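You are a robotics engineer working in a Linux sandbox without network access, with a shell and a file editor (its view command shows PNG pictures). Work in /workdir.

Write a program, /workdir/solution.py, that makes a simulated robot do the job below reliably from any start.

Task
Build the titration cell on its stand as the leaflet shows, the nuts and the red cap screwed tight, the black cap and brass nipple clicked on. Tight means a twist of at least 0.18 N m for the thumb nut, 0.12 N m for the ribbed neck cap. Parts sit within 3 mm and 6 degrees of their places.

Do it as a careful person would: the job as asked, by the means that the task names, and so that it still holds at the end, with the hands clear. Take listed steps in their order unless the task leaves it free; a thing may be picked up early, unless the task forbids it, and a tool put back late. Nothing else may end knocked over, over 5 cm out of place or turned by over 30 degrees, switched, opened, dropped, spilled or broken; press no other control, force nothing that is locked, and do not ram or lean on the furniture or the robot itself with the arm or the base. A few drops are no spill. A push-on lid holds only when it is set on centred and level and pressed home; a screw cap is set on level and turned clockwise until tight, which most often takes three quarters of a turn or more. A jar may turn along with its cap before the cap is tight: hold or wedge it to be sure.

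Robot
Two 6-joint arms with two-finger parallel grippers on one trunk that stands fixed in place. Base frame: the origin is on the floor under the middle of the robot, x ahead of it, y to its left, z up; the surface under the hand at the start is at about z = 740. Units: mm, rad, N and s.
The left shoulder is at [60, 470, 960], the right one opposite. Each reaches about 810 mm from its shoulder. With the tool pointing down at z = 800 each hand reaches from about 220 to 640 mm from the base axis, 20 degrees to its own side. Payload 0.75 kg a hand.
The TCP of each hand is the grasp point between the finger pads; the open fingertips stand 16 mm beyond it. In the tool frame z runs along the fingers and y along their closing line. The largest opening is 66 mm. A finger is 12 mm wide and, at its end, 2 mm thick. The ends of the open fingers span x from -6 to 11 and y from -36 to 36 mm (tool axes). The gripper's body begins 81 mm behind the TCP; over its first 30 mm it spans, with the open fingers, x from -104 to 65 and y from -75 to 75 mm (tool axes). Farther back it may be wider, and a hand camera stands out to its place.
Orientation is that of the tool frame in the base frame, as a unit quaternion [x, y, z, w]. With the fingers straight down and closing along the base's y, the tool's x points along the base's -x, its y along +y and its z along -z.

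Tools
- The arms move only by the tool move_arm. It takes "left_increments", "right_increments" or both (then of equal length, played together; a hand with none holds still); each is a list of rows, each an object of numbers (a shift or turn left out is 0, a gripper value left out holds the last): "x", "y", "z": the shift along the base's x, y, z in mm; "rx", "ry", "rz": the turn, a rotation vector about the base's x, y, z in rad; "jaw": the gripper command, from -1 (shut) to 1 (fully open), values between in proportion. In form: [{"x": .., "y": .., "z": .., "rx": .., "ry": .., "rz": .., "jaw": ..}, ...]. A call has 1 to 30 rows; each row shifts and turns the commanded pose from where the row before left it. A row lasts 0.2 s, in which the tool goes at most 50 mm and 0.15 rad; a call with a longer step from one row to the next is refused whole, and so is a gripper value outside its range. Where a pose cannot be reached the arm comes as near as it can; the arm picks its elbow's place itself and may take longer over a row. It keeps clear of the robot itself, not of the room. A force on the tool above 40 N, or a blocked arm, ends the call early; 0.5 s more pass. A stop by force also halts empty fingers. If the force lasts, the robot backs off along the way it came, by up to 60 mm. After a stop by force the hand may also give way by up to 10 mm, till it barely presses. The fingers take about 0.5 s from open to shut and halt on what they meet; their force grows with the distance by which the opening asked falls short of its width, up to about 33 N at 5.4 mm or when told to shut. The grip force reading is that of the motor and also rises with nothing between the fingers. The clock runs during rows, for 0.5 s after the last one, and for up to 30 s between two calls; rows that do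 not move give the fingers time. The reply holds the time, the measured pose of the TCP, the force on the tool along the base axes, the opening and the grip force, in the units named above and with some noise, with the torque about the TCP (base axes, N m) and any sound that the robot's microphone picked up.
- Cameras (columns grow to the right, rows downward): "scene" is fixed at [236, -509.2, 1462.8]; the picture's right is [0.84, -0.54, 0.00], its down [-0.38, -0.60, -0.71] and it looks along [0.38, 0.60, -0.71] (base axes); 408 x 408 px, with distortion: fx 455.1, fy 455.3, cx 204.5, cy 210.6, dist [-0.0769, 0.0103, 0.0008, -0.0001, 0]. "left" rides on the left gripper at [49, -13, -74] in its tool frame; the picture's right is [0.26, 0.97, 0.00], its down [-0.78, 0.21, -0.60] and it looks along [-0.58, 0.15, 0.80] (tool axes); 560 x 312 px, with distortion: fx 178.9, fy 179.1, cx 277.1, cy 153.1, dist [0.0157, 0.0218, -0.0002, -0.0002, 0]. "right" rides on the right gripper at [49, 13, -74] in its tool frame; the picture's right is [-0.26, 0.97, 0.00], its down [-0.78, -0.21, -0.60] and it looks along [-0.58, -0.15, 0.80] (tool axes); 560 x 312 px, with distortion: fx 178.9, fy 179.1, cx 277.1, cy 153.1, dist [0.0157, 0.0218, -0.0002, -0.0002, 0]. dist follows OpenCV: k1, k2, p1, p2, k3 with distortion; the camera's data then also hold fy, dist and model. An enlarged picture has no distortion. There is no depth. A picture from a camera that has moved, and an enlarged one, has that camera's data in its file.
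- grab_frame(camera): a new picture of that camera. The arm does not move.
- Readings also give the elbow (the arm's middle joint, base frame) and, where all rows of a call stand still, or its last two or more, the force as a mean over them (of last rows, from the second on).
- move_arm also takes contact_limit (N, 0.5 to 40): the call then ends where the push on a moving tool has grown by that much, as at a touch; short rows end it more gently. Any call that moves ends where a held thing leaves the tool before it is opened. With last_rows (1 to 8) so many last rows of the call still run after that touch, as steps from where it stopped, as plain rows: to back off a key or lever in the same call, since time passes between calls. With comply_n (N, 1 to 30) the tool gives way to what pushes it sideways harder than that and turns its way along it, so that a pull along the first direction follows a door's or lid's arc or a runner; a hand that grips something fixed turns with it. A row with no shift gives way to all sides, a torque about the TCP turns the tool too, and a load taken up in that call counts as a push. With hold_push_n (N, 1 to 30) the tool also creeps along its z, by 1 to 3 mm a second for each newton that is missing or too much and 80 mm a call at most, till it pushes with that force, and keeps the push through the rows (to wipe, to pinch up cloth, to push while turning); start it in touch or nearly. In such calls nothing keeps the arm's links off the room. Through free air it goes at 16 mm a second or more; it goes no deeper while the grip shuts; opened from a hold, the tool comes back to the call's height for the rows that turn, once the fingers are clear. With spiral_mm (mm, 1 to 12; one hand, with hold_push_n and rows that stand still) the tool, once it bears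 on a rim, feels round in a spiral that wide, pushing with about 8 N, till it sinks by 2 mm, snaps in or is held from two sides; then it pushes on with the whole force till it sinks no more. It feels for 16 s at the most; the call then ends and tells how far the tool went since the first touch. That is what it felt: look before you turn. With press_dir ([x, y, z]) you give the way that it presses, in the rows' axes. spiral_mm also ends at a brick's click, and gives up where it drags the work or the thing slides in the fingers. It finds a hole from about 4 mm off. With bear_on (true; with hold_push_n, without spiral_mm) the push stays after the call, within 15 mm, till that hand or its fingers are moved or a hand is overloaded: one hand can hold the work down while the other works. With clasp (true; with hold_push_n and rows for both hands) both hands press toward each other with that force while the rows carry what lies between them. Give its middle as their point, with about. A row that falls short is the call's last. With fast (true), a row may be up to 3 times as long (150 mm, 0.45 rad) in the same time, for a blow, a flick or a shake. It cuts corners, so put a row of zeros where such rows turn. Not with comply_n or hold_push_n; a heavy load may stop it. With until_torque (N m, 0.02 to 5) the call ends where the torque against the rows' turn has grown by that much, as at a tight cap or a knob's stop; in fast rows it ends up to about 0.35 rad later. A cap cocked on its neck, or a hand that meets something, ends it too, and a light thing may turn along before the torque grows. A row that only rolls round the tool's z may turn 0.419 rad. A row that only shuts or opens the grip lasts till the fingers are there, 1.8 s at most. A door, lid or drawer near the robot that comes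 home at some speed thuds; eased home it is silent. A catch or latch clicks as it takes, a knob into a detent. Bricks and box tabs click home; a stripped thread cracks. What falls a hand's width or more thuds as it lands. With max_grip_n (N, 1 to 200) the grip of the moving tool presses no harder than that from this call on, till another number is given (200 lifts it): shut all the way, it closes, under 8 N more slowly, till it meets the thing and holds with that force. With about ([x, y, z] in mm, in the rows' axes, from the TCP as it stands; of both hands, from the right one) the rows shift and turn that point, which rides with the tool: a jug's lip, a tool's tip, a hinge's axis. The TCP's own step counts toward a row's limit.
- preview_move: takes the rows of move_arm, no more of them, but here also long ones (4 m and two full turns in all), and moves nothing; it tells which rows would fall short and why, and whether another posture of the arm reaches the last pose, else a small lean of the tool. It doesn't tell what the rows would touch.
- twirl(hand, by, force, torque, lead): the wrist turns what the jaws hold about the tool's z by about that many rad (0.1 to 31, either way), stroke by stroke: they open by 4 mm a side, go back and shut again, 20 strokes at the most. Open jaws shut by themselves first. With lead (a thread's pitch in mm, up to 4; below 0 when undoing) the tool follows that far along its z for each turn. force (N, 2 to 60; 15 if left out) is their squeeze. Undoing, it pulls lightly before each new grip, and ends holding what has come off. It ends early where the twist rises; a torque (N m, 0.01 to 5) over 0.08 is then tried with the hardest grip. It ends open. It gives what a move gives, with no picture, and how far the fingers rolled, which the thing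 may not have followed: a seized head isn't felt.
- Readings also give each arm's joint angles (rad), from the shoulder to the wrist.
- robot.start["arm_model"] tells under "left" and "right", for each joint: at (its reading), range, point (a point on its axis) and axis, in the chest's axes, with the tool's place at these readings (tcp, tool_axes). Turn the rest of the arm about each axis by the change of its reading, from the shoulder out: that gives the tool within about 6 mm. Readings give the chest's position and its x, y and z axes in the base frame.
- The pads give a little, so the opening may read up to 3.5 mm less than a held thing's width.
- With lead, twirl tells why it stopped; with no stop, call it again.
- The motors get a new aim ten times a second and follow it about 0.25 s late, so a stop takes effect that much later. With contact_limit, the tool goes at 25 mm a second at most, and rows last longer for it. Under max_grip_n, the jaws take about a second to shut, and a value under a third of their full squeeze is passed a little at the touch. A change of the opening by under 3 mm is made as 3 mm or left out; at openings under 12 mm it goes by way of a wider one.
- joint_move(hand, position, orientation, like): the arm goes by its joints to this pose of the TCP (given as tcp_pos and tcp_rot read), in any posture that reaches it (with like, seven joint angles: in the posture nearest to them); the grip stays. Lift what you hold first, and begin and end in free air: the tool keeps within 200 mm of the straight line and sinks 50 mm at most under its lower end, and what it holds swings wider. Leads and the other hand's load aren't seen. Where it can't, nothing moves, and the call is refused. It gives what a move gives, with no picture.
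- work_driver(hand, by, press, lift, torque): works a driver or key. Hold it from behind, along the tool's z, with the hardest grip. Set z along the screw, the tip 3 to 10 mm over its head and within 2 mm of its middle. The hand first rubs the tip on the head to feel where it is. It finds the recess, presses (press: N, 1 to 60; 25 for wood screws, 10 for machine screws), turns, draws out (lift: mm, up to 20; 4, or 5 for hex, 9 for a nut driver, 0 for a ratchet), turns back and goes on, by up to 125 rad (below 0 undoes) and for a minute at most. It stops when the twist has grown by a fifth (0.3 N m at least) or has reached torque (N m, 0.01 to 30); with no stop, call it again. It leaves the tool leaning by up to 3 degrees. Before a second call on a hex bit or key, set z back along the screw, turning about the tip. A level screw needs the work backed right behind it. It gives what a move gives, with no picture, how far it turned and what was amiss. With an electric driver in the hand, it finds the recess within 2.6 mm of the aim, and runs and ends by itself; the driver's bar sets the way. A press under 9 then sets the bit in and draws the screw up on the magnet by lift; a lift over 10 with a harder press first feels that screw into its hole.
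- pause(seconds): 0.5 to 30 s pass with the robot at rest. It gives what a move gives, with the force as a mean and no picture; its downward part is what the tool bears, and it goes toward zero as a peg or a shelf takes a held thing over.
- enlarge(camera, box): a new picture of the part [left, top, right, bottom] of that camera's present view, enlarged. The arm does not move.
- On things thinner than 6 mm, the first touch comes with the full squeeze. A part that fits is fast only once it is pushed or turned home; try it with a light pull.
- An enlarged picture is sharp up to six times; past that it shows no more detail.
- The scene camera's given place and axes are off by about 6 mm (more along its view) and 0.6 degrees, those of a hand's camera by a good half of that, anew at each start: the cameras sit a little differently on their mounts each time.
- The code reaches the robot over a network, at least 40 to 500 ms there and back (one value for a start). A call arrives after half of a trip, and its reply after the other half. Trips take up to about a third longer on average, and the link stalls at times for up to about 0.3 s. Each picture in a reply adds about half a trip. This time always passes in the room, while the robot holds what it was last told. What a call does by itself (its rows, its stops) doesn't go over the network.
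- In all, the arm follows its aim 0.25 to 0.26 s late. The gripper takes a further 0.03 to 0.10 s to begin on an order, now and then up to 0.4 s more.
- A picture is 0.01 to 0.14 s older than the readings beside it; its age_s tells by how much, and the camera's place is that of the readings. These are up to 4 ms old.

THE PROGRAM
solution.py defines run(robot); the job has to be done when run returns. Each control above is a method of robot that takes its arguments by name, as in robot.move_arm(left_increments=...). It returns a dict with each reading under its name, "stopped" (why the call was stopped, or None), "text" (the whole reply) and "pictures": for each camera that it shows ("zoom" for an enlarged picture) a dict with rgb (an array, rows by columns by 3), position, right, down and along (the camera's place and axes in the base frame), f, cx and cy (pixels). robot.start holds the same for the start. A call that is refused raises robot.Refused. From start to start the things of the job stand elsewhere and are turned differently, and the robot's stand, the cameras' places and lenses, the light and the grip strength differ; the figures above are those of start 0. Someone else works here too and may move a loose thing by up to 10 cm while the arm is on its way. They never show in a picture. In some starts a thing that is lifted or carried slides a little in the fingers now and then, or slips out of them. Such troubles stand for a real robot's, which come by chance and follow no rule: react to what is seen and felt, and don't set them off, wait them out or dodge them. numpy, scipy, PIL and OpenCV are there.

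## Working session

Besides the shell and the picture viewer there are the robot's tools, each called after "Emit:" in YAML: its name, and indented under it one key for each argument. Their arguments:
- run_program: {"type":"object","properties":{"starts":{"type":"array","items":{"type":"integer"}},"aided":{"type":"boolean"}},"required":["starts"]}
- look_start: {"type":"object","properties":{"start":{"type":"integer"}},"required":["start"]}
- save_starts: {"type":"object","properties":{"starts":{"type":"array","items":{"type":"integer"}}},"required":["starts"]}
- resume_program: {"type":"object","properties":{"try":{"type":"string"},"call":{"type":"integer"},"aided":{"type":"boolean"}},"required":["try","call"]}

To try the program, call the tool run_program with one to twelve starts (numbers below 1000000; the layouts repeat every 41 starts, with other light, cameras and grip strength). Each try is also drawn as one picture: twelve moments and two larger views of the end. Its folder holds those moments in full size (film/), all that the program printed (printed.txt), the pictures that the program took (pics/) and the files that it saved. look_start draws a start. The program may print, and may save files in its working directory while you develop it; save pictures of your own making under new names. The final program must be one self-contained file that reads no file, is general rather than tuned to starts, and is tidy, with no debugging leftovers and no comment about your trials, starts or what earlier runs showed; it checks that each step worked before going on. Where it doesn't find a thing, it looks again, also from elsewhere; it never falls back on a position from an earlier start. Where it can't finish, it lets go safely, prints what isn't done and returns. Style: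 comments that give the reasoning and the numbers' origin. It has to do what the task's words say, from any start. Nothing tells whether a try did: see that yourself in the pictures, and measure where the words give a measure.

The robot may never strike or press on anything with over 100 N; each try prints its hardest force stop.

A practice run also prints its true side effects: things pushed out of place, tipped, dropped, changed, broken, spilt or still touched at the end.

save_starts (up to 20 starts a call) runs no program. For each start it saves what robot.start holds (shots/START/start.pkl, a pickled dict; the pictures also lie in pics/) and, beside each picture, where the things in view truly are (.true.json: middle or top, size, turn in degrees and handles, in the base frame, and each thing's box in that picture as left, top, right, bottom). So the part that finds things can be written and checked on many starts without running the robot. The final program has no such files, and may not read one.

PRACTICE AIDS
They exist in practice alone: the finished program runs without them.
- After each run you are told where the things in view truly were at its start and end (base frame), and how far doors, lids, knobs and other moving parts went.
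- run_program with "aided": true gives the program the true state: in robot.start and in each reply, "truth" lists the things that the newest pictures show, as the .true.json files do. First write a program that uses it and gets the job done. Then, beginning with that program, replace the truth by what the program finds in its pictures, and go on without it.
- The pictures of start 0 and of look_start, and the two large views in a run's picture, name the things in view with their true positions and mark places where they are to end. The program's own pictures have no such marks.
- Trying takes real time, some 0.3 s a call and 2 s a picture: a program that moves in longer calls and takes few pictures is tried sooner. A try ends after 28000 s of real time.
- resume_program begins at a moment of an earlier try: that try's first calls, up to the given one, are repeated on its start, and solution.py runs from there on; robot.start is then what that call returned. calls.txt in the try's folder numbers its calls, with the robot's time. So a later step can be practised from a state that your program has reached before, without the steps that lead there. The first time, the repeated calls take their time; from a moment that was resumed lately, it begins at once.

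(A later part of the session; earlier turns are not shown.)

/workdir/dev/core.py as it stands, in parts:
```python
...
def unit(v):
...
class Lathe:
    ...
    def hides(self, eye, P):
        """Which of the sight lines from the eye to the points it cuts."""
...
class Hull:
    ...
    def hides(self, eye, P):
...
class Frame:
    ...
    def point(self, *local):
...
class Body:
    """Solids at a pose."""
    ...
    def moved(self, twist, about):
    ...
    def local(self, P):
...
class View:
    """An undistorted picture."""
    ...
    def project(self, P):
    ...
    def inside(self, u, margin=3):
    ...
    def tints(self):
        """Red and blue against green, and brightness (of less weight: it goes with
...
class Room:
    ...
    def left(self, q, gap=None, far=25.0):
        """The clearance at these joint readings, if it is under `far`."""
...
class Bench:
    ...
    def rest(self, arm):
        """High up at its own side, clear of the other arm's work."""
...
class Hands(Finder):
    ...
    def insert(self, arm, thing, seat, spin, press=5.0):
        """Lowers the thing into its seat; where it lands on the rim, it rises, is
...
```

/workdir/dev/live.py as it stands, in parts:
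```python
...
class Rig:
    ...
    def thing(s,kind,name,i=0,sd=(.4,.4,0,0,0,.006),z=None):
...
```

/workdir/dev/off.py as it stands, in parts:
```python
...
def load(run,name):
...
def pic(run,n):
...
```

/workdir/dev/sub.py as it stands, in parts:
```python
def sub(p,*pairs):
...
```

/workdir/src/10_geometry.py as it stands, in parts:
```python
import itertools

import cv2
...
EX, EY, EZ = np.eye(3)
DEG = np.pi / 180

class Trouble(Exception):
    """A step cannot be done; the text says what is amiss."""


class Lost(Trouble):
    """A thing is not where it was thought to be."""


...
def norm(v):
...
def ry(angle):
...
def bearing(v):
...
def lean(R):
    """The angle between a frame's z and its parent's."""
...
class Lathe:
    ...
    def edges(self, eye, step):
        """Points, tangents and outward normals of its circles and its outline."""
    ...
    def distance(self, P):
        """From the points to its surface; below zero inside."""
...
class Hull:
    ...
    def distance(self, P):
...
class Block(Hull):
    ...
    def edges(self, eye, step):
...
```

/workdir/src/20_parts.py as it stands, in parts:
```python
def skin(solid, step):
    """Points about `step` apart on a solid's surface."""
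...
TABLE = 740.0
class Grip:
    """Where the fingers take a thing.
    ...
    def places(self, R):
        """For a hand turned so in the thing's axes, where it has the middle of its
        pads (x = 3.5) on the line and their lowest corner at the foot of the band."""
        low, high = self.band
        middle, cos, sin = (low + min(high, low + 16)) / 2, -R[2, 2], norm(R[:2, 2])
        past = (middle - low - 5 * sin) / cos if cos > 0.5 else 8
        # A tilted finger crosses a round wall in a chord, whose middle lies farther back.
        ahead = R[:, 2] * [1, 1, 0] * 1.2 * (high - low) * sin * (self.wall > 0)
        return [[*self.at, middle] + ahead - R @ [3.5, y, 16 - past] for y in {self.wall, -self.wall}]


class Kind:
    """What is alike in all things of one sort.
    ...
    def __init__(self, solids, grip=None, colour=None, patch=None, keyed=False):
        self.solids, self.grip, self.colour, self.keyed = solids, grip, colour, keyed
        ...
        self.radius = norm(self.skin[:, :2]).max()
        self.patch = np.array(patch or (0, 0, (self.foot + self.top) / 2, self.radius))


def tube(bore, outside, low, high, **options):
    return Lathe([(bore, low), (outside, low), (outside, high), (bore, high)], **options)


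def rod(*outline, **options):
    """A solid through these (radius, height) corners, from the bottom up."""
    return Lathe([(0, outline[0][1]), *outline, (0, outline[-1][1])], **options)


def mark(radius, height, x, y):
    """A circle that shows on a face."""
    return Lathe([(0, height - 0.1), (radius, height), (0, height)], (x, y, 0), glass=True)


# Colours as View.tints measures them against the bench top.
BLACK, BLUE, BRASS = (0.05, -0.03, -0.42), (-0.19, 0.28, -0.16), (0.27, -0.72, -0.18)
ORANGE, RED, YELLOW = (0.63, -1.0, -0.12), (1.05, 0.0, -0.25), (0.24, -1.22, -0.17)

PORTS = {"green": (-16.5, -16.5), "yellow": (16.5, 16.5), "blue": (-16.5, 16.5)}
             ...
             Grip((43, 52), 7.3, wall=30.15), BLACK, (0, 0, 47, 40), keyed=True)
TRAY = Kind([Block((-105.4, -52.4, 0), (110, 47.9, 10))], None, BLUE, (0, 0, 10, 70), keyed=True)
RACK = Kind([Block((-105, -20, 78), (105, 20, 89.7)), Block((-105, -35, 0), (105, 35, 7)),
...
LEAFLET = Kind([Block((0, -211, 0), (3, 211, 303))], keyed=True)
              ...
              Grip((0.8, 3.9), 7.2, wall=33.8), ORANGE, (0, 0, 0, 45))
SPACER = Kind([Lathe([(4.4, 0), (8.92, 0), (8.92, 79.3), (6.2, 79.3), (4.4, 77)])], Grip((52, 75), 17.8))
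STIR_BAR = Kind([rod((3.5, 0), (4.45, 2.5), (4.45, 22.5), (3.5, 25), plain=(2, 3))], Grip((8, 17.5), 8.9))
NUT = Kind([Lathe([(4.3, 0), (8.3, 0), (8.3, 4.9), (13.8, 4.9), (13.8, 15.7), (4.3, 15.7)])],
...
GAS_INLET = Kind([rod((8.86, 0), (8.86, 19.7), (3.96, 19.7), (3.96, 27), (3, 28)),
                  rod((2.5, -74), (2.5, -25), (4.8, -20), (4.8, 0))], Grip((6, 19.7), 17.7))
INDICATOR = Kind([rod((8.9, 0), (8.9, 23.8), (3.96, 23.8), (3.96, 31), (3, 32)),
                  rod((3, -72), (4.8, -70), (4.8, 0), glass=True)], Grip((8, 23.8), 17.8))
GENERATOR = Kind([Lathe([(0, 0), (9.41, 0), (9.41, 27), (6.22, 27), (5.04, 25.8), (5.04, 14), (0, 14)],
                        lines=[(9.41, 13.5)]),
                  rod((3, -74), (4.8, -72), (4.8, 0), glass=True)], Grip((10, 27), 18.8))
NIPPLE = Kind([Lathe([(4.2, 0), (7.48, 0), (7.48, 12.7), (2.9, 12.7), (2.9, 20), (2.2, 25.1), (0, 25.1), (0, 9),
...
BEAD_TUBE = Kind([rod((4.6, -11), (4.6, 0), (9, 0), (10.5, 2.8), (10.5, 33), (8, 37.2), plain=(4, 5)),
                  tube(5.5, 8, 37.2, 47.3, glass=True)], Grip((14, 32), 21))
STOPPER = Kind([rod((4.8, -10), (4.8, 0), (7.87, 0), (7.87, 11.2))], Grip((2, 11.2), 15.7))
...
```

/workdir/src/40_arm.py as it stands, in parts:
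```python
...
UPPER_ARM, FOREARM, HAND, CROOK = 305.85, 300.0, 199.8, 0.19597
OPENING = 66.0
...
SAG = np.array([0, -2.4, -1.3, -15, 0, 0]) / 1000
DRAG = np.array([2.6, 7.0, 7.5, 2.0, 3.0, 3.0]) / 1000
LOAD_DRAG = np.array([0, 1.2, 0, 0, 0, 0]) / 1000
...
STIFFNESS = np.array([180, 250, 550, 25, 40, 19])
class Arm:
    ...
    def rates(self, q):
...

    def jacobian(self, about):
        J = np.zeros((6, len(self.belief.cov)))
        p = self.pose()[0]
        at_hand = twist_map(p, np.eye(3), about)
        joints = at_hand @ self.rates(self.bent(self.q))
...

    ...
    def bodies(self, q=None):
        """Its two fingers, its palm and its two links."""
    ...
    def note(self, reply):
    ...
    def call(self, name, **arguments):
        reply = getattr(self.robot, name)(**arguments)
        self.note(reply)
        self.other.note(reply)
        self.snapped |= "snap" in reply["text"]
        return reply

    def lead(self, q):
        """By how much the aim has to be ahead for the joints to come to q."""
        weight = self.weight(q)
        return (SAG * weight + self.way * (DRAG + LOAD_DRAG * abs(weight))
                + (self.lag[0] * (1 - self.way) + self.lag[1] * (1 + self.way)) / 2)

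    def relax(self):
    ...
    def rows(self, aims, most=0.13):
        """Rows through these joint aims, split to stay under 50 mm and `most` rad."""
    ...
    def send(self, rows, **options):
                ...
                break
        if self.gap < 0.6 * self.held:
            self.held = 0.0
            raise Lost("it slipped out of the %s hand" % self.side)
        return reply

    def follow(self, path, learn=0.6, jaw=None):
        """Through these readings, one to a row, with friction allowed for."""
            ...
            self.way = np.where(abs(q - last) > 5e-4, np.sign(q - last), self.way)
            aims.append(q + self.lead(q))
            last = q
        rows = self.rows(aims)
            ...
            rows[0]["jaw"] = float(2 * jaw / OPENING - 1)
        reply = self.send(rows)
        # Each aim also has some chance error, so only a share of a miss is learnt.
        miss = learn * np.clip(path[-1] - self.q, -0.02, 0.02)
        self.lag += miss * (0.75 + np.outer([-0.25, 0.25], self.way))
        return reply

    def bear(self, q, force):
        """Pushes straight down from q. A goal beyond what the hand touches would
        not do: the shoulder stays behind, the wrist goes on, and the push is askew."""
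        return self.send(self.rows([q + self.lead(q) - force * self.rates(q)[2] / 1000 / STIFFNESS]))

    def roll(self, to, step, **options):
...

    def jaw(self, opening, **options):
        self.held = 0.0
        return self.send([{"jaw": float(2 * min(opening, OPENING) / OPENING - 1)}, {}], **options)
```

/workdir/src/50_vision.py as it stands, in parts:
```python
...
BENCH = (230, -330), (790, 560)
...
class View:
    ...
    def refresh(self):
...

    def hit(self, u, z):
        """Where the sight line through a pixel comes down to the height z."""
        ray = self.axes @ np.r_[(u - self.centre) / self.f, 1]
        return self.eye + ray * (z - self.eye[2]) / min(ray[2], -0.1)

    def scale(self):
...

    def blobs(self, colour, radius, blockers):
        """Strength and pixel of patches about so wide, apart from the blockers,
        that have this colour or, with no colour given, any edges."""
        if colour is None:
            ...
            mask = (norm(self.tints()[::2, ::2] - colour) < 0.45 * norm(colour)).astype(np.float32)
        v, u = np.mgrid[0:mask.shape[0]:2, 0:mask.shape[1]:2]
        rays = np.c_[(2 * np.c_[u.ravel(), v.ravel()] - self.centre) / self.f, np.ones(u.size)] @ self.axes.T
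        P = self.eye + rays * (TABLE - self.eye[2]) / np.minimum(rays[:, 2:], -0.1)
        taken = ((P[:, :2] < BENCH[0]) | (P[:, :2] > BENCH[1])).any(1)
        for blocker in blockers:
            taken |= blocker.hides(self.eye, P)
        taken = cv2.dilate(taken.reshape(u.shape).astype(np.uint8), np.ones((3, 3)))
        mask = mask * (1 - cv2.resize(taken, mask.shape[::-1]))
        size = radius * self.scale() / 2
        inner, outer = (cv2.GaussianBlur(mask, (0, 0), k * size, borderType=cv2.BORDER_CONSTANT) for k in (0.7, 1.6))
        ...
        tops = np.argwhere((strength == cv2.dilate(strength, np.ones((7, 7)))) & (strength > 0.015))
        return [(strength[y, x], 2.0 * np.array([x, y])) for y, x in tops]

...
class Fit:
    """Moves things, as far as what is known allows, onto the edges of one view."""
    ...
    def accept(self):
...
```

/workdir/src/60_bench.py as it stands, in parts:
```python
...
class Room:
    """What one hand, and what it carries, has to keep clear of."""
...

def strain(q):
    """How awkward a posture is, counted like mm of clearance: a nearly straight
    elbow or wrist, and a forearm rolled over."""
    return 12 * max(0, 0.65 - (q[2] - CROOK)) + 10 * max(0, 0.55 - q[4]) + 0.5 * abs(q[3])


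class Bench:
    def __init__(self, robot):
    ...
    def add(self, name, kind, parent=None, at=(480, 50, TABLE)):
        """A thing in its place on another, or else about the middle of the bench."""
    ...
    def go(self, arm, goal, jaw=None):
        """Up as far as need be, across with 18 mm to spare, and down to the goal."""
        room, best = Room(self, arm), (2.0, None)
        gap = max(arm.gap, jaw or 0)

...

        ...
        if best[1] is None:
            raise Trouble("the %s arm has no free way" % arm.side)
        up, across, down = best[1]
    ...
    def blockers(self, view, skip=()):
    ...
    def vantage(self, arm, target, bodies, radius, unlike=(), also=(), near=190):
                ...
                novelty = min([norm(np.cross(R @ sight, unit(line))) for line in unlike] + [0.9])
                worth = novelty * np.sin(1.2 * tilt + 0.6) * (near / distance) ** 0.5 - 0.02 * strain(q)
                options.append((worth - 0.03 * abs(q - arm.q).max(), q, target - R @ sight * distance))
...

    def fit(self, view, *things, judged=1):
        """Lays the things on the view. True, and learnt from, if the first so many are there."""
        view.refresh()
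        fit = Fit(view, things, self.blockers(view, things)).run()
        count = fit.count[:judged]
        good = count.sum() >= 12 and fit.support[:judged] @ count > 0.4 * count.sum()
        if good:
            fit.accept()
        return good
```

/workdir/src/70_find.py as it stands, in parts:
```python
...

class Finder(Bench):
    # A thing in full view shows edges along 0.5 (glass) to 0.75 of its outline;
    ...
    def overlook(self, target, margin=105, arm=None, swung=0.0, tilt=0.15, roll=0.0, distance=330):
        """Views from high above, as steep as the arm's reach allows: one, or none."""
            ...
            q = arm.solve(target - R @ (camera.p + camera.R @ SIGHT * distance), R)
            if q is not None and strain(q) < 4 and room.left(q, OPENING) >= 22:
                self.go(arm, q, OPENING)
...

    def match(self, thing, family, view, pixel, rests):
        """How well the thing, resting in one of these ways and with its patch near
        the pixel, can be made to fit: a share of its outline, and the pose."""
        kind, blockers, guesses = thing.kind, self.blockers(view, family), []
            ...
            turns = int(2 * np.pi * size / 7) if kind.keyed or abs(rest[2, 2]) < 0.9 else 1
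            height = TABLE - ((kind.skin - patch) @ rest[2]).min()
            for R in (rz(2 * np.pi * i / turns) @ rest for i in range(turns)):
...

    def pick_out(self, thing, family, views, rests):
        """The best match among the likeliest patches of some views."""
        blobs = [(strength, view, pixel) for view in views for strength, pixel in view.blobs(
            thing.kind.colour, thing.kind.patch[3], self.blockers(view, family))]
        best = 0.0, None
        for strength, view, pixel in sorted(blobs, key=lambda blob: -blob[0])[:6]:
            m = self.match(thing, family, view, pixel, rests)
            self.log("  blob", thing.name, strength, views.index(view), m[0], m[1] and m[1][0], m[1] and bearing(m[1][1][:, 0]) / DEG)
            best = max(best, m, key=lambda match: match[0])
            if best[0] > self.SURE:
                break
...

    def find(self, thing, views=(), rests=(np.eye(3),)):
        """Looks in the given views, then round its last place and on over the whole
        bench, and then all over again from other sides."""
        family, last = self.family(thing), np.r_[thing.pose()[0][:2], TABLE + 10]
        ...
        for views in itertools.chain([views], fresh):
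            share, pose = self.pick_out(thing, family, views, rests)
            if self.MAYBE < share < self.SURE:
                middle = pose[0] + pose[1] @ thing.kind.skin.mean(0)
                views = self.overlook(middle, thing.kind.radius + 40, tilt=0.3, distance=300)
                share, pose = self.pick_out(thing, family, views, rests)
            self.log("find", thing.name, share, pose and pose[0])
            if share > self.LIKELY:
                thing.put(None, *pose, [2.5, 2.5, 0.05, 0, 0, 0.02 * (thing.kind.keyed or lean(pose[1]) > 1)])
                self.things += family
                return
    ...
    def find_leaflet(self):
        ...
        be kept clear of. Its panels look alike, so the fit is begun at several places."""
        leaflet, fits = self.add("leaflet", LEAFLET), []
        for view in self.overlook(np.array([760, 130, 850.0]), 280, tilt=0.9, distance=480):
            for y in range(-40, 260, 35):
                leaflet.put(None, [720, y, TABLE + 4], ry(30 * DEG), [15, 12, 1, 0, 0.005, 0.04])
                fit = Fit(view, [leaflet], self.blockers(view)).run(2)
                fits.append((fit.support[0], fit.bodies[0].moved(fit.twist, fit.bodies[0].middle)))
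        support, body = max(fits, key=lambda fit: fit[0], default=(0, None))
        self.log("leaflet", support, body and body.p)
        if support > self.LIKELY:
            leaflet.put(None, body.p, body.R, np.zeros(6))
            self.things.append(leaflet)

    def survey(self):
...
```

View /tmp/m.png

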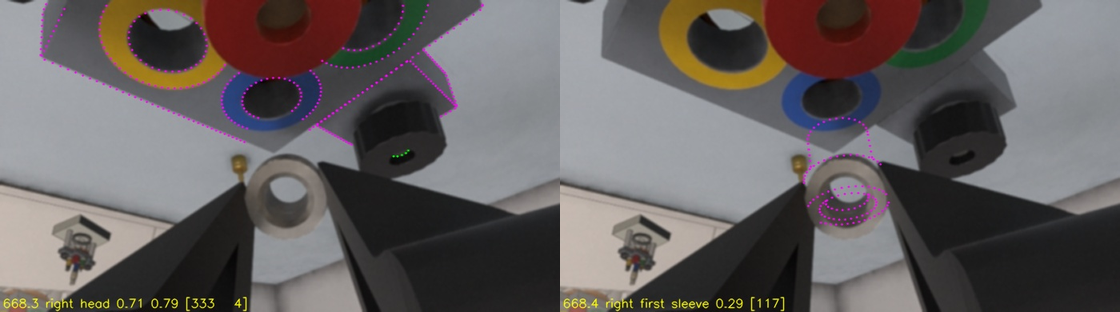

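```bash
cd /workdir && for s in 3 8 2 12 7; do echo start $s; awk '/SAVED red_cap_over/{f=1} f' runs/043_start$s/log.txt | awk '/SAVED red_cap call/{exit} 1' | grep -E "stroke|twist|turned|SEATED" | cut -c1-90 | tr '\n' '|' | sed 's/  */ /g'; echo; done; awk '/SAVED first_nut_over/{f=1} f' runs/043_start3/log.txt | awk '/SAVED first_nut call/{exit} 1' | grep -E "stroke|twist|turned|SEATED" | cut -c1-90 | tr '\n' '|' | sed 's/  */ /g'
```

```text
start 3
612 SEATED red cap [0.1 0.1 4.5] 0.32|622 stroke 0 4.45 [0.3 0.6 0.3] [-2.6 2.7 -2.1]|624 turned 23.80 2.69 None None|627 stroke 1 2.72 [-1. 0.7 -0.6] [-0.8 -0.9 -0.1]|629 turned 23.90 2.68 None None|632 stroke 2 1.20 [-0.9 1.1 -1.6] [ 3.2 -2.8 0.3]|637 twist 0.32 [-3.8 3.4 -1.5] 23.40|638 twist 0.42 [-4.1 3.2 -0.2] 23.60|638 turned 23.60 -0.34 stopped in row 4 (left hand): the torque grew by the amount asked|642 SEATED red cap [0.1 0.1 0.6] 0.78|
start 8
629 SEATED red cap [ 0.2 -0. 4.4] 0.26|640 stroke 0 4.73 [-1.3 -0.2 -0. ] [-1.3 2.3 -1.1]|642 turned 23.30 2.68 None None|645 stroke 1 2.47 [-0.4 -1.9 -1. ] [ 1.6 -1.2 0.8]|649 turned 23.80 2.69 None None|652 stroke 2 0.70 [-0.5 -1.6 -1.8] [-0.2 -1.5 -0.3]|656 twist 0.10 [ 0.8 -0.7 -0.2] 23.80|657 twist 0.26 [ 1.1 -0.7 0.4] 23.80|658 twist 0.40 [ 0.7 -1.3 -0.3] 23.80|658 turned 23.80 -0.54 stopped in row 30 (left hand): the torque grew by the amount aske|662 SEATED red cap [-0. 0.1 0.4] 1.14|
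start 2
598 SEATED red cap [0. 0.1 4.5] 0.33|610 stroke 0 4.68 [-0.3 -0.4 0.4] [ 1.5 -2. -0.7]|612 turned 23.70 2.69 None None|615 stroke 1 2.99 [ 1.4 -1.6 0.9] [-1.2 1. -0.8]|617 turned 23.70 2.69 None None|620 stroke 2 1.29 [ 2. -0.8 1.3] [ 0.4 -0.6 -0.4]|625 twist 0.11 [-2. 2. -2.4] 23.40|626 twist 0.32 [ 2.1 -3.3 2.5] 23.40|627 twist 0.37 [ 1.6 -3.2 0.4] 23.70|627 turned 23.70 -0.44 stopped in row 3 (left hand): the torque grew by the amount asked|631 SEATED red cap [0.1 0.1 0.6] 0.76|
start 12
648 SEATED red cap [ 0.1 -0. 4.4] 0.29|659 stroke 0 4.08 [ 0.4 -0.8 -0.5] [ 3.4 3.9 -0.6]|661 turned 23.20 2.68 None None|664 stroke 1 2.24 [-1.1 -1.3 -1.4] [ 0.8 1.5 -1.8]|668 turned 23.60 2.69 None None|671 stroke 2 0.80 [-0.8 -0.9 -0.1] [-0.2 -0.5 -1. ]|676 twist 0.26 [2.7 1.9 1. ] 23.90|677 twist 0.24 [1.5 0.9 0.1] 23.90|677 turned 23.90 -0.07 stopped in row 8 (right hand): the torque grew by the amount aske|681 SEATED red cap [-0.3 0.1 0.3] 0.89|
start 7
696 SEATED red cap [0.1 0.1 4.4] 0.30|706 stroke 0 4.33 [-1.1 -1.7 -3. ] [-2.8 -2.6 -1.4]|708 turned 23.40 2.69 None None|711 stroke 1 2.64 [-1.5 0.2 -2.9] [-0.9 -2. -1.8]|713 turned 23.40 2.69 None None|716 stroke 2 1.08 [-1. 0.3 -2. ] [-1.1 -1.4 -0.7]|721 twist 0.03 [-4.1 -5.4 -1.5] 23.80|722 twist 0.04 [-2.2 -5.6 -3. ] 23.80|723 twist 0.09 [-0.6 0. 0.3] 23.80|724 twist 0.13 [-0.1 -0.4 0.9] 23.40|725 twist 0.22 [-1. -1.3 0.1] 23.40|726 twist 0.27 [-0.8 -2. -0.1] 23.10|726 turned 23.10 -0.09 stopped in row 5 (right hand): the torque grew by the amount aske|730 SEATED red cap [-0.2 0.2 0.2] 0.64|
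400 SEATED first nut [0.1 0. 7.4] 0.21|409 stroke 0 6.99 [-0.7 -0.1 0.5] [ 2.7 -2.4 0.1]|411 turned 26.20 2.69 None None|414 stroke 1 6.40 [-2.2 1.2 0.2] [-1.2 0.8 -0.7]|416 turned 26.60 2.69 None None|419 stroke 2 5.70 [-2. 1.3 -0. ] [-0.7 0.3 -1.9]|421 turned 26.90 2.68 None None|424 stroke 3 4.52 [-1.4 1.2 -0.7] [-1.4 0.6 0.1]|426 turned 26.30 2.68 None None|429 stroke 4 3.44 [-2.5 0.8 -0.8] [-1.1 1.1 -0.6]|431 turned 26.20 2.69 None None|434 stroke 5 2.57 [-1.9 1.5 -0.9] [ 0. 0.9 -0.5]|436 turned 26.80 2.69 None None|439 stroke 6 1.29 [-1.5 1.3 -0.5] [-0.8 1.3 -1.2]|443 turned 26.80 2.69 None None|446 stroke 7 0.49 [-1.6 1. -0.4] [-1.7 0.6 -1.7]|450 twist 0.14 [-1. -0.6 -0.7] 26.20|451 twist 0.18 [ 1.1 -1. -0.7] 26.20|452 twist 0.22 [ 0.4 -1.6 0.2] 26.20|453 twist 0.29 [ 0.1 0.1 -1. ] 26.20|454 twist 0.30 [-0.9 -0.6 -0.5] 26.20|455 twist 0.37 [ 0.3 -0.5 1. ] 26.20|455 turned 26.20 -2.20 stopped in row 4 (left hand): the torque grew by the amount asked|459 SEATED first nut [-0.6 0.2 -1. ] 0.45|
```

```bash
cd /workdir && cp -r src /tmp/src_043 && grep -h "grasped cup" runs/043*/log.txt | cut -d' ' -f4 | tr '\n' ' '; cat > /tmp/a.py <<'E'
import sys; sys.path.insert(0,'/workdir/dev')
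from off import *
import json
g=load('043_start3','survey'); print(g.left.limits.T.round(2).tolist(), g.rest(g.left).round(2).tolist())
# tints of the coloured tray and rack parts in the survey views
for st in (3,5,7,9):
    run='043_start%d'%st; g=load(run,'survey'); calls=kin.load('/workdir/runs/'+run)
    out={}
    for n,name,k,d,_ in calls[:75]:
        if 'left_tcp_pos' in d:
            for a in g.arms: a.q=np.delete(d[a.side+'_joint angles'],2); a.gap=66
        if name=='enlarge' and n>35:
            cam=getattr(g,k['camera']).camera; v=View(cam,dict(d['pictures']['zoom'],rgb=pic(run,n)[...,::-1])); T=v.tints()
            for nm,z,r in (('generator',20,7.5),('gas inlet',12,6.5),('indicator',15,6.5),('bead tube',20,8),('septum',5.1,3),('stopper',11,3),('first spacer',50,7),('first sleeve',8.5,9)):
                t=g.named[nm]; P=t.point(0,0,z); P=P+r*unit((v.eye-P)*[1,1,0]); u=v.project(P)
                if v.inside(u,10) and not any(h.hides(v.eye,P[None])[0] for h in v.hands): out.setdefault(nm,[]).append(T[int(u[1])-1:int(u[1])+2,int(u[0])-1:int(u[0])+2].mean((0,1)))
    print(st,{k:np.median(v,0).round(2).astype(float).round(2).tolist() for k,v in out.items()})
E
python3 /tmp/a.py
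```

```text
2.10 2.30 3.80 3.20 3.20 2.80 4.00 2.60 3.10 3.00 [[-3.05, -1.82, 0.03, -3.05, 0.27, -3.05], [3.05, 1.22, 3.11, 3.05, 2.2, 3.05]] [0.48, -0.3, 2.04, 0.01, 1.19, -0.02]
3 {'generator': [-0.38, 0.53, -0.31], 'gas inlet': [-0.65, -0.44, -0.34], 'indicator': [0.22, -1.15, -0.23], 'bead tube': [0.09, -0.14, -0.07], 'first spacer': [-0.1, 0.17, -0.18], 'stopper': [0.07, -0.07, 0.08], 'first sleeve': [0.06, -0.06, 0.04], 'septum': [0.17, -0.28, -0.02]}
5 {'first sleeve': [0.06, -0.05, 0.06], 'generator': [-0.39, 0.53, -0.31], 'gas inlet': [-0.63, -0.45, -0.33], 'first spacer': [-0.08, 0.17, -0.19], 'septum': [0.17, -0.29, -0.03], 'stopper': [0.07, -0.07, 0.09], 'indicator': [0.25, -1.15, -0.23], 'bead tube': [0.09, -0.15, -0.05]}
7 {'first sleeve': [0.07, -0.05, 0.09], 'generator': [-0.41, 0.55, -0.3], 'gas inlet': [-0.63, -0.44, -0.35], 'bead tube': [0.09, -0.14, -0.05], 'first spacer': [-0.12, 0.22, -0.19], 'septum': [0.17, -0.29, -0.02], 'stopper': [0.05, -0.03, -0.19], 'indicator': [0.23, -1.24, -0.21]}
9 {'generator': [-0.39, 0.55, -0.28], 'gas inlet': [-0.67, -0.47, -0.32], 'first spacer': [-0.07, 0.12, -0.35], 'first sleeve': [0.04, -0.03, -0.01], 'septum': [0.06, -0.1, -0.27], 'stopper': [0.04, -0.03, 0.08], 'indicator': [0.21, -1.32, -0.21], 'bead tube': [0.08, -0.12, 0.0]}
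```

```bash
cd /workdir && cat > /tmp/e.py <<'E'
import sys; sys.path.insert(0,'/workdir/dev')
from sub import sub
sub('src/10_geometry.py',
('import itertools\n','import collections\nimport itertools\n'),
('''class Trouble(Exception):
    """A step cannot be done; the text says what is amiss."""


class Lost(Trouble):
    """A thing is not where it was thought to be."""
''','''class Trouble(Exception):
    """The job cannot go on; the text says why."""


class Hitch(Trouble):
    """Something went otherwise than planned, which calls for a new look and a new try."""
'''))
sub('src/20_parts.py',
('''        """For a hand turned so in the thing's axes, where it has the middle of its
        pads (x = 3.5) on the line and their lowest corner at the foot of the band."""
        low, high = self.band
        middle, cos, sin = (low + min(high, low + 16)) / 2, -R[2, 2], norm(R[:2, 2])
        past = (middle - low - 5 * sin) / cos if cos > 0.5 else 8
        # A tilted finger crosses a round wall in a chord, whose middle lies farther back.
        ahead = R[:, 2] * [1, 1, 0] * 1.2 * (high - low) * sin * (self.wall > 0)
        return [[*self.at, middle] + ahead - R @ [3.5, y, 16 - past] for y in {self.wall, -self.wall}]
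''','''        """For a hand turned so in the thing's axes, where it has the middle of its
        pads (x = 3.5) on the line and their lowest corner at the foot of the band.
        The tips go well past the line; short of it they squeeze a round thing out."""
        low, high = self.band
        middle, past, cos, sin = (low + min(high, low + 16)) / 2, 8, -R[2, 2], norm(R[:2, 2])
        if cos > 0.5:
            past = max((middle - low - 5 * sin) / cos, 4.5)
            middle = low + 5 * sin + past * cos
        return [[*self.at, middle] - R @ [3.5, y, 16 - past] for y in {self.wall, -self.wall}]
'''),
('''        self.patch = np.array(patch or (0, 0, (self.foot + self.top) / 2, self.radius))
''','''        self.patch = np.array(patch or (0, 0, (self.foot + self.top) / 2, self.radius))

    def rests(self):
        """The turns in which it can lie on a level top: upright, on its side, upside
        down. On an end it stays only if it may lean by 11 degrees without toppling."""
        if self.keyed:
            return [np.eye(3)]
        outline = np.c_[norm(self.skin[:, :2]), self.skin[:, 2] - self.skin[:, 2].mean()].round(2)
        hull, faces = ConvexHull(np.vstack([outline, outline * [-1, 1]])), []
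        for ends, (out, up, offset) in zip(hull.points[hull.simplices], hull.equations):
            along = ends @ [up, -out]
            faces.append((min(-along.min(), along.max()) / -offset, np.arctan2(out, -up)))
        side = max(face for face in faces if 1 < face[1] < 2.1)[1]
        ends = [abs(angle) for margin, angle in faces if margin > 0.2 and abs(np.sin(angle)) < 0.01]
        return [ry(angle) for angle in sorted([side, *ends])]
'''),
('''BLACK, BLUE, BRASS = (0.05, -0.03, -0.42), (-0.19, 0.28, -0.16), (0.27, -0.72, -0.18)
ORANGE, RED, YELLOW = (0.63, -1.0, -0.12), (1.05, 0.0, -0.25), (0.24, -1.22, -0.17)
''','''BLACK, BLUE, BRASS = (0.05, -0.03, -0.42), (-0.39, 0.54, -0.3), (0.27, -0.72, -0.18)
GREEN, ORANGE, RED = (-0.65, -0.45, -0.33), (0.63, -1.0, -0.12), (1.05, 0.0, -0.25)
PALE_BLUE, YELLOW = (-0.19, 0.28, -0.16), (0.24, -1.22, -0.17)
'''),
('None, BLUE, (0, 0, 10, 70)','None, PALE_BLUE, (0, 0, 10, 70)'),
('''(4.4, 77)])], Grip((52, 75), 17.8))''','''(4.4, 77)])], Grip((52, 75), 17.8),
              patch=(0, 0, 40, 24))'''),
('''STIR_BAR = Kind([rod((3.5, 0), (4.45, 2.5), (4.45, 22.5), (3.5, 25), plain=(2, 3))], Grip((8, 17.5), 8.9))''',
'''STIR_BAR = Kind([rod((2.2, 0), (3.85, 1.3), (4.45, 4), (4.45, 21), (3.85, 23.7), (2.2, 25), plain=(3, 4))],
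                Grip((8, 17), 8.9), patch=(0, 0, 12.5, 9))'''),
('''(4.8, -20), (4.8, 0))], Grip((6, 19.7), 17.7))''','''(4.8, -20), (4.8, 0))], Grip((6, 19.7), 17.7), GREEN, (0, 0, 10, 11))'''),
('''glass=True)], Grip((8, 23.8), 17.8))''','''glass=True)], Grip((8, 23.8), 17.8), YELLOW, (0, 0, 12, 11))'''),
('''glass=True)], Grip((10, 27), 18.8))''','''glass=True)], Grip((10, 27), 18.8), BLUE, (0, 0, 13, 11))'''),
('''glass=True)], Grip((14, 32), 21))''','''glass=True)], Grip((14, 32), 21), patch=(0, 0, 18, 18))'''),
)
sub('src/40_arm.py',
('''    def jacobian(self, about):
        J = np.zeros((6, len(self.belief.cov)))
        p = self.pose()[0]''','''    def strain(self, q):
        """How awkward a posture is, counted like mm of clearance: a nearly straight elbow
        or wrist, a forearm rolled over, and most of all a joint with no way left to go."""
        if q is None:
            return np.inf
        bend, spare = q[2] - CROOK, np.minimum(q - self.limits[:, 0], self.limits[:, 1] - q).min()
        return (12 * max(0, 0.65 - bend) + 10 * max(0, 0.55 - q[4]) + 0.5 * abs(q[3])
                + 100 * max(0, 0.35 - bend, 0.15 - spare))

    def jacobian(self, about):
        J = np.zeros((6, len(self.belief.cov)))
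        p = self.pose()[0]'''),
('''        reply = getattr(self.robot, name)(**arguments)
        self.note(reply)''','''        try:
            reply = getattr(self.robot, name)(**arguments)
        except self.robot.Refused as refusal:
            raise Hitch("the robot refused a move: %s" % refusal)
        self.note(reply)'''),
('''    def lead(self, q):
        """By how much the aim has to be ahead for the joints to come to q."""
        weight = self.weight(q)
        return (SAG * weight + self.way * (DRAG + LOAD_DRAG * abs(weight))
                + (self.lag[0] * (1 - self.way) + self.lag[1] * (1 + self.way)) / 2)
''','''    def lead(self, q, push=np.zeros(3)):
        """By how much the aim has to be ahead for the joints to come to q and push so.
        A goal beyond what the hand touches would not do for a push: the shoulder
        stays behind, the wrist goes on, and the push is askew."""
        weight = self.weight(q)
        return (SAG * weight + self.way * (DRAG + LOAD_DRAG * abs(weight))
                + (self.lag[0] * (1 - self.way) + self.lag[1] * (1 + self.way)) / 2
                + push @ self.rates(q)[:3] / 1000 / STIFFNESS)
'''),
('''        if self.gap < 0.6 * self.held:
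            self.held = 0.0
            raise Lost("it slipped out of the %s hand" % self.side)
        return reply

    def follow(self, path, learn=0.6, jaw=None):''','''        if self.gap < min(0.5 * self.held, 2.5):
            self.held = 0.0
            raise Hitch("it slipped out of the %s hand" % self.side)
        return reply

    def follow(self, path, learn=0.6, jaw=None, push=np.zeros(3)):'''),
('''            aims.append(q + self.lead(q))
''','''            aims.append(q + self.lead(q, push))
'''),
('''        reply = self.send(rows)
        # Each aim''','''        if self.send(rows)["stopped"]:
            raise Hitch("the %s arm was stopped on its way" % self.side)
        # Each aim'''),
('''np.outer([-0.25, 0.25], self.way))
        return reply
''','''np.outer([-0.25, 0.25], self.way))
'''),
('''        """Pushes straight down from q. A goal beyond what the hand touches would
        not do: the shoulder stays behind, the wrist goes on, and the push is askew."""
        return self.send(self.rows([q + self.lead(q) - force * self.rates(q)[2] / 1000 / STIFFNESS]))
''','''        """Pushes straight down from q."""
        return self.send(self.rows([q + self.lead(q, -force * EZ)]))
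'''),
('''    def jaw(self, opening, **options):
        self.held = 0.0
        return self.send([{"jaw": float(2 * min(opening, OPENING) / OPENING - 1)}, {}], **options)
''','''    def jaw(self, opening):
        self.held = 0.0
        self.send([{"jaw": float(2 * opening / OPENING - 1)}, {}])
'''),
)
sub('src/50_vision.py',
('''    def hit(self, u, z):
        """Where the sight line through a pixel comes down to the height z."""
        ray = self.axes @ np.r_[(u - self.centre) / self.f, 1]
        return self.eye + ray * (z - self.eye[2]) / min(ray[2], -0.1)
''','''    def hit(self, u, z):
        """Where the sight lines through pixels come down to the height z."""
        rays = (u - self.centre) / self.f @ self.axes.T[:2] + self.axes[:, 2]
        return self.eye + rays * ((z - self.eye[2]) / np.minimum(rays[..., 2], -0.1))[..., None]
'''),
('''    def blobs(self, colour, radius, blockers):
        """Strength and pixel of patches about so wide, apart from the blockers,
        that have this colour or, with no colour given, any edges."""''',
'''    def blobs(self, colour, radius, blockers, shelves):
        """Patches about so wide that have this colour or, with no colour given, any edges:
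        their strength, their pixel and the height of the top that they lie on. That is the
        bench's or a shelf's (a body and a block of it); other blockers are left out."""'''),
('''        v, u = np.mgrid[0:mask.shape[0]:2, 0:mask.shape[1]:2]
        rays = np.c_[(2 * np.c_[u.ravel(), v.ravel()] - self.centre) / self.f, np.ones(u.size)] @ self.axes.T
        P = self.eye + rays * (TABLE - self.eye[2]) / np.minimum(rays[:, 2:], -0.1)
        taken = ((P[:, :2] < BENCH[0]) | (P[:, :2] > BENCH[1])).any(1)
        for blocker in blockers:
            taken |= blocker.hides(self.eye, P)
        taken = cv2.dilate(taken.reshape(u.shape).astype(np.uint8), np.ones((3, 3)))
        mask = mask * (1 - cv2.resize(taken, mask.shape[::-1]))
''','''        v, u = 2 * np.mgrid[0:mask.shape[0]:2, 0:mask.shape[1]:2]
        pixels, floor = np.c_[u.ravel(), v.ravel()], np.full(u.size, TABLE)
        for body, block in shelves:
            top = body.p[2] + block.middle[2] + block.half[2]
            floor[(block.distance(body.local(self.hit(pixels, top))) < 1) & (floor < top)] = top
        P = self.hit(pixels, floor + 1.5)
        taken = ((P[:, :2] < BENCH[0]) | (P[:, :2] > BENCH[1])).any(1)
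        for blocker in blockers:
            taken |= blocker.hides(self.eye, P)
        floor, square = floor.reshape(u.shape), np.ones((3, 3))
        taken = cv2.dilate(taken.reshape(u.shape).astype(np.uint8), square) | (
            cv2.morphologyEx(floor, cv2.MORPH_GRADIENT, square) > 1)
        mask = mask * (1 - cv2.resize(taken, mask.shape[::-1]))
'''),
('''        return [(strength[y, x], 2.0 * np.array([x, y])) for y, x in tops]''',
'''        return [(strength[y, x], 2.0 * np.array([x, y]), floor[y // 2, x // 2]) for y, x in tops]'''),
)
sub('src/60_bench.py',
('''def strain(q):
    """How awkward a posture is, counted like mm of clearance: a nearly straight
    elbow or wrist, and a forearm rolled over."""
    return 12 * max(0, 0.65 - (q[2] - CROOK)) + 10 * max(0, 0.55 - q[4]) + 0.5 * abs(q[3])


''',''),
('''        room, best = Room(self, arm), (2.0, None)
''','''        if goal is None:
            raise Hitch("the %s hand cannot reach its goal" % arm.side)
        room, best = Room(self, arm), (2.0, None)
'''),
('raise Trouble("the %s arm has no free way"','raise Hitch("the %s arm has no free way"'),
('- 0.02 * strain(q)','- 0.02 * arm.strain(q)'),
('''    def fit(self, view, *things, judged=1):
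        """Lays the things on the view. True, and learnt from, if the first so many are there."""
        view.refresh()
        fit = Fit(view, things, self.blockers(view, things)).run()
        count = fit.count[:judged]
        good = count.sum() >= 12 and fit.support[:judged] @ count > 0.4 * count.sum()
        if good:
            fit.accept()
        return good
''','''    def fit(self, view, *things, judged=1, least=0.4):
        """Lays the things on the view. True, and learnt from, if the first so many
        show edges along at least this share of their outline."""
        view.refresh()
        fit = Fit(view, things, self.blockers(view, things)).run()
        count = fit.count[:judged]
        good = count.sum() >= 12 and fit.support[:judged] @ count > least * count.sum()
        if good:
            fit.accept()
        return good

    def try_out(self, view, thing, guesses, spread):
        """Fits a thing from the best of some guesses (parent, p, R). True if it is there."""
        def merit(guess):
            thing.put(*guess, spread)
            fit = Fit(view, [thing], self.blockers(view, [thing])).run(2)
            return fit.support[0] * fit.count[0] / (fit.count[0] + 5)

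        view.refresh()
        thing.put(*max(guesses, key=merit), spread)
        return self.fit(view, thing, least=0.48)
'''),
)
sub('src/70_find.py',
('if q is not None and strain(q) < 4 and','if arm.strain(q) < 4 and'),
('''    def match(self, thing, family, view, pixel, rests):
        """How well the thing, resting in one of these ways and with its patch near
        the pixel, can be made to fit: a share of its outline, and the pose."""''',
'''    def match(self, thing, family, view, pixel, floor, rests):
        """How well the thing, resting on the floor in one of these ways and with its
        patch near the pixel, can be made to fit: a share of its outline, and the pose."""'''),
('height = TABLE - ((kind','height = floor - ((kind'),
('''    def pick_out(self, thing, family, views, rests):
        """The best match among the likeliest patches of some views."""
        blobs = [(strength, view, pixel) for view in views for strength, pixel in view.blobs(
            thing.kind.colour, thing.kind.patch[3], self.blockers(view, family))]
        best = 0.0, None
        for strength, view, pixel in sorted(blobs, key=lambda blob: -blob[0])[:6]:
            m = self.match(thing, family, view, pixel, rests)
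            self.log("  blob", thing.name, strength, views.index(view), m[0], m[1] and m[1][0], m[1] and bearing(m[1][1][:, 0]) / DEG)
            best = max(best, m, key=lambda match: match[0])
''','''    def pick_out(self, thing, family, views, fallen):
        """The best match among the likeliest patches of some views."""
        kind, best = thing.kind, (0.0, None)
        shelves = [(t.body(), solid) for t in self.things for solid in t.kind.solids
                   if fallen and isinstance(solid, Block) and lean(t.pose()[1]) < 0.1]
        blobs = [(view, *blob) for view in views
                 for blob in view.blobs(kind.colour, kind.patch[3], self.blockers(view, family), shelves)]
        for view, strength, pixel, floor in sorted(blobs, key=lambda blob: -blob[1])[:10 if fallen else 6]:
            m = self.match(thing, family, view, pixel, floor, kind.rests() if fallen else [np.eye(3)])
            self.log("  blob", thing.name, strength, views.index(view), m[0], m[1] and m[1][0], m[1] and lean(m[1][1]) / DEG)
            best = max(best, m, key=lambda match: match[0])
'''),
('''    def find(self, thing, views=(), rests=(np.eye(3),)):
        """Looks in the given views, then round its last place and on over the whole
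        bench, and then all over again from other sides."""''',
'''    def find(self, thing, views=(), fallen=False):
        """Looks in the given views, then round its last place and on over the whole
        bench, and then all over again from other sides. What has fallen may lie on
        any of its sides, and on other things."""'''),
('''            share, pose = self.pick_out(thing, family, views, rests)
            if self.MAYBE < share < self.SURE:
                middle = pose[0] + pose[1] @ thing.kind.skin.mean(0)
                views = self.overlook(middle, thing.kind.radius + 40, tilt=0.3, distance=300)
                share, pose = self.pick_out(thing, family, views, rests)
''','''            share, pose = self.pick_out(thing, family, views, fallen)
            # A look from nearer tells a true match from a chance one.
            if self.MAYBE < share and (fallen or share < self.SURE):
                body = Body(thing.kind.solids, *pose)
                views = self.overlook(body.middle, body.size + 15, tilt=0.3, distance=200 + body.size)
                share, pose = self.pick_out(thing, family, views, fallen)
'''),
('''                thing.put(None, *pose, [2.5, 2.5, 0.05, 0, 0, 0.02 * (thing.kind.keyed or lean(pose[1]) > 1)])
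''','''                thing.put(None, *pose, lying_spread(thing.kind, pose[1]))
'''),
('''class Finder(Bench):''','''def lying_spread(kind, R):
    """How well the place of a thing is known that has been found or set down."""
    on_side = abs(R[2, 2]) < 0.7
    return [2.5, 2.5, 0.05 + 0.4 * on_side, 0.03 * on_side, 0.03 * on_side, 0.02 * kind.keyed + 0.1 * on_side]


class Finder(Bench):'''),
('''        leaflet, fits = self.add("leaflet", LEAFLET), []
        for view in self.overlook(np.array([760, 130, 850.0]), 280, tilt=0.9, distance=480):
            for y in range(-40, 260, 35):
                leaflet.put(None, [720, y, TABLE + 4], ry(30 * DEG), [15, 12, 1, 0, 0.005, 0.04])
                fit = Fit(view, [leaflet], self.blockers(view)).run(2)
                fits.append((fit.support[0], fit.bodies[0].moved(fit.twist, fit.bodies[0].middle)))
        support, body = max(fits, key=lambda fit: fit[0], default=(0, None))
        self.log("leaflet", support, body and body.p)
        if support > self.LIKELY:
            leaflet.put(None, body.p, body.R, np.zeros(6))
            self.things.append(leaflet)
''','''        leaflet, fits = self.add("leaflet", LEAFLET), []
        for view in self.overlook(np.array([760, 130, 850.0]), 280, tilt=0.9, distance=480):
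            for y in range(-40, 260, 35):
                leaflet.put(None, [720, y, TABLE + 4], ry(30 * DEG), [15, 12, 1, 0, 0.005, 0.04])
                fit = Fit(view, [leaflet], self.blockers(view)).run(2)
                fits.append((fit.support[0], fit.bodies[0].moved(fit.twist, fit.bodies[0].middle)))
        support, body = max(fits, key=lambda fit: fit[0], default=(0, None))
        self.log("leaflet", support, body and body.p)
        if support > self.LIKELY:
            leaflet.put(None, body.p, body.R, np.zeros(6))
            self.things.append(leaflet)
'''),
)
E
python3 /tmp/e.py; grep -h "leaflet 0" runs/043*/log.txt | grep -v " d " | cut -c1-60
```

```text
35 leaflet 0.77 [715.6 139.  742. ]
35 leaflet 0.78 [721.   50.1 743.3]
36 leaflet 0.79 [736.  131.6 743.2]
37 leaflet 0.78 [733.   76.2 742.7]
37 leaflet 0.79 [720.1 161.5 743.5]
33 leaflet 0 None
33 leaflet 0 None
35 leaflet 0.75 [728.3  45.2 742.6]
35 leaflet 0.78 [714.4  91.5 743.9]
35 leaflet 0.78 [718.9 131.1 743.8]
```

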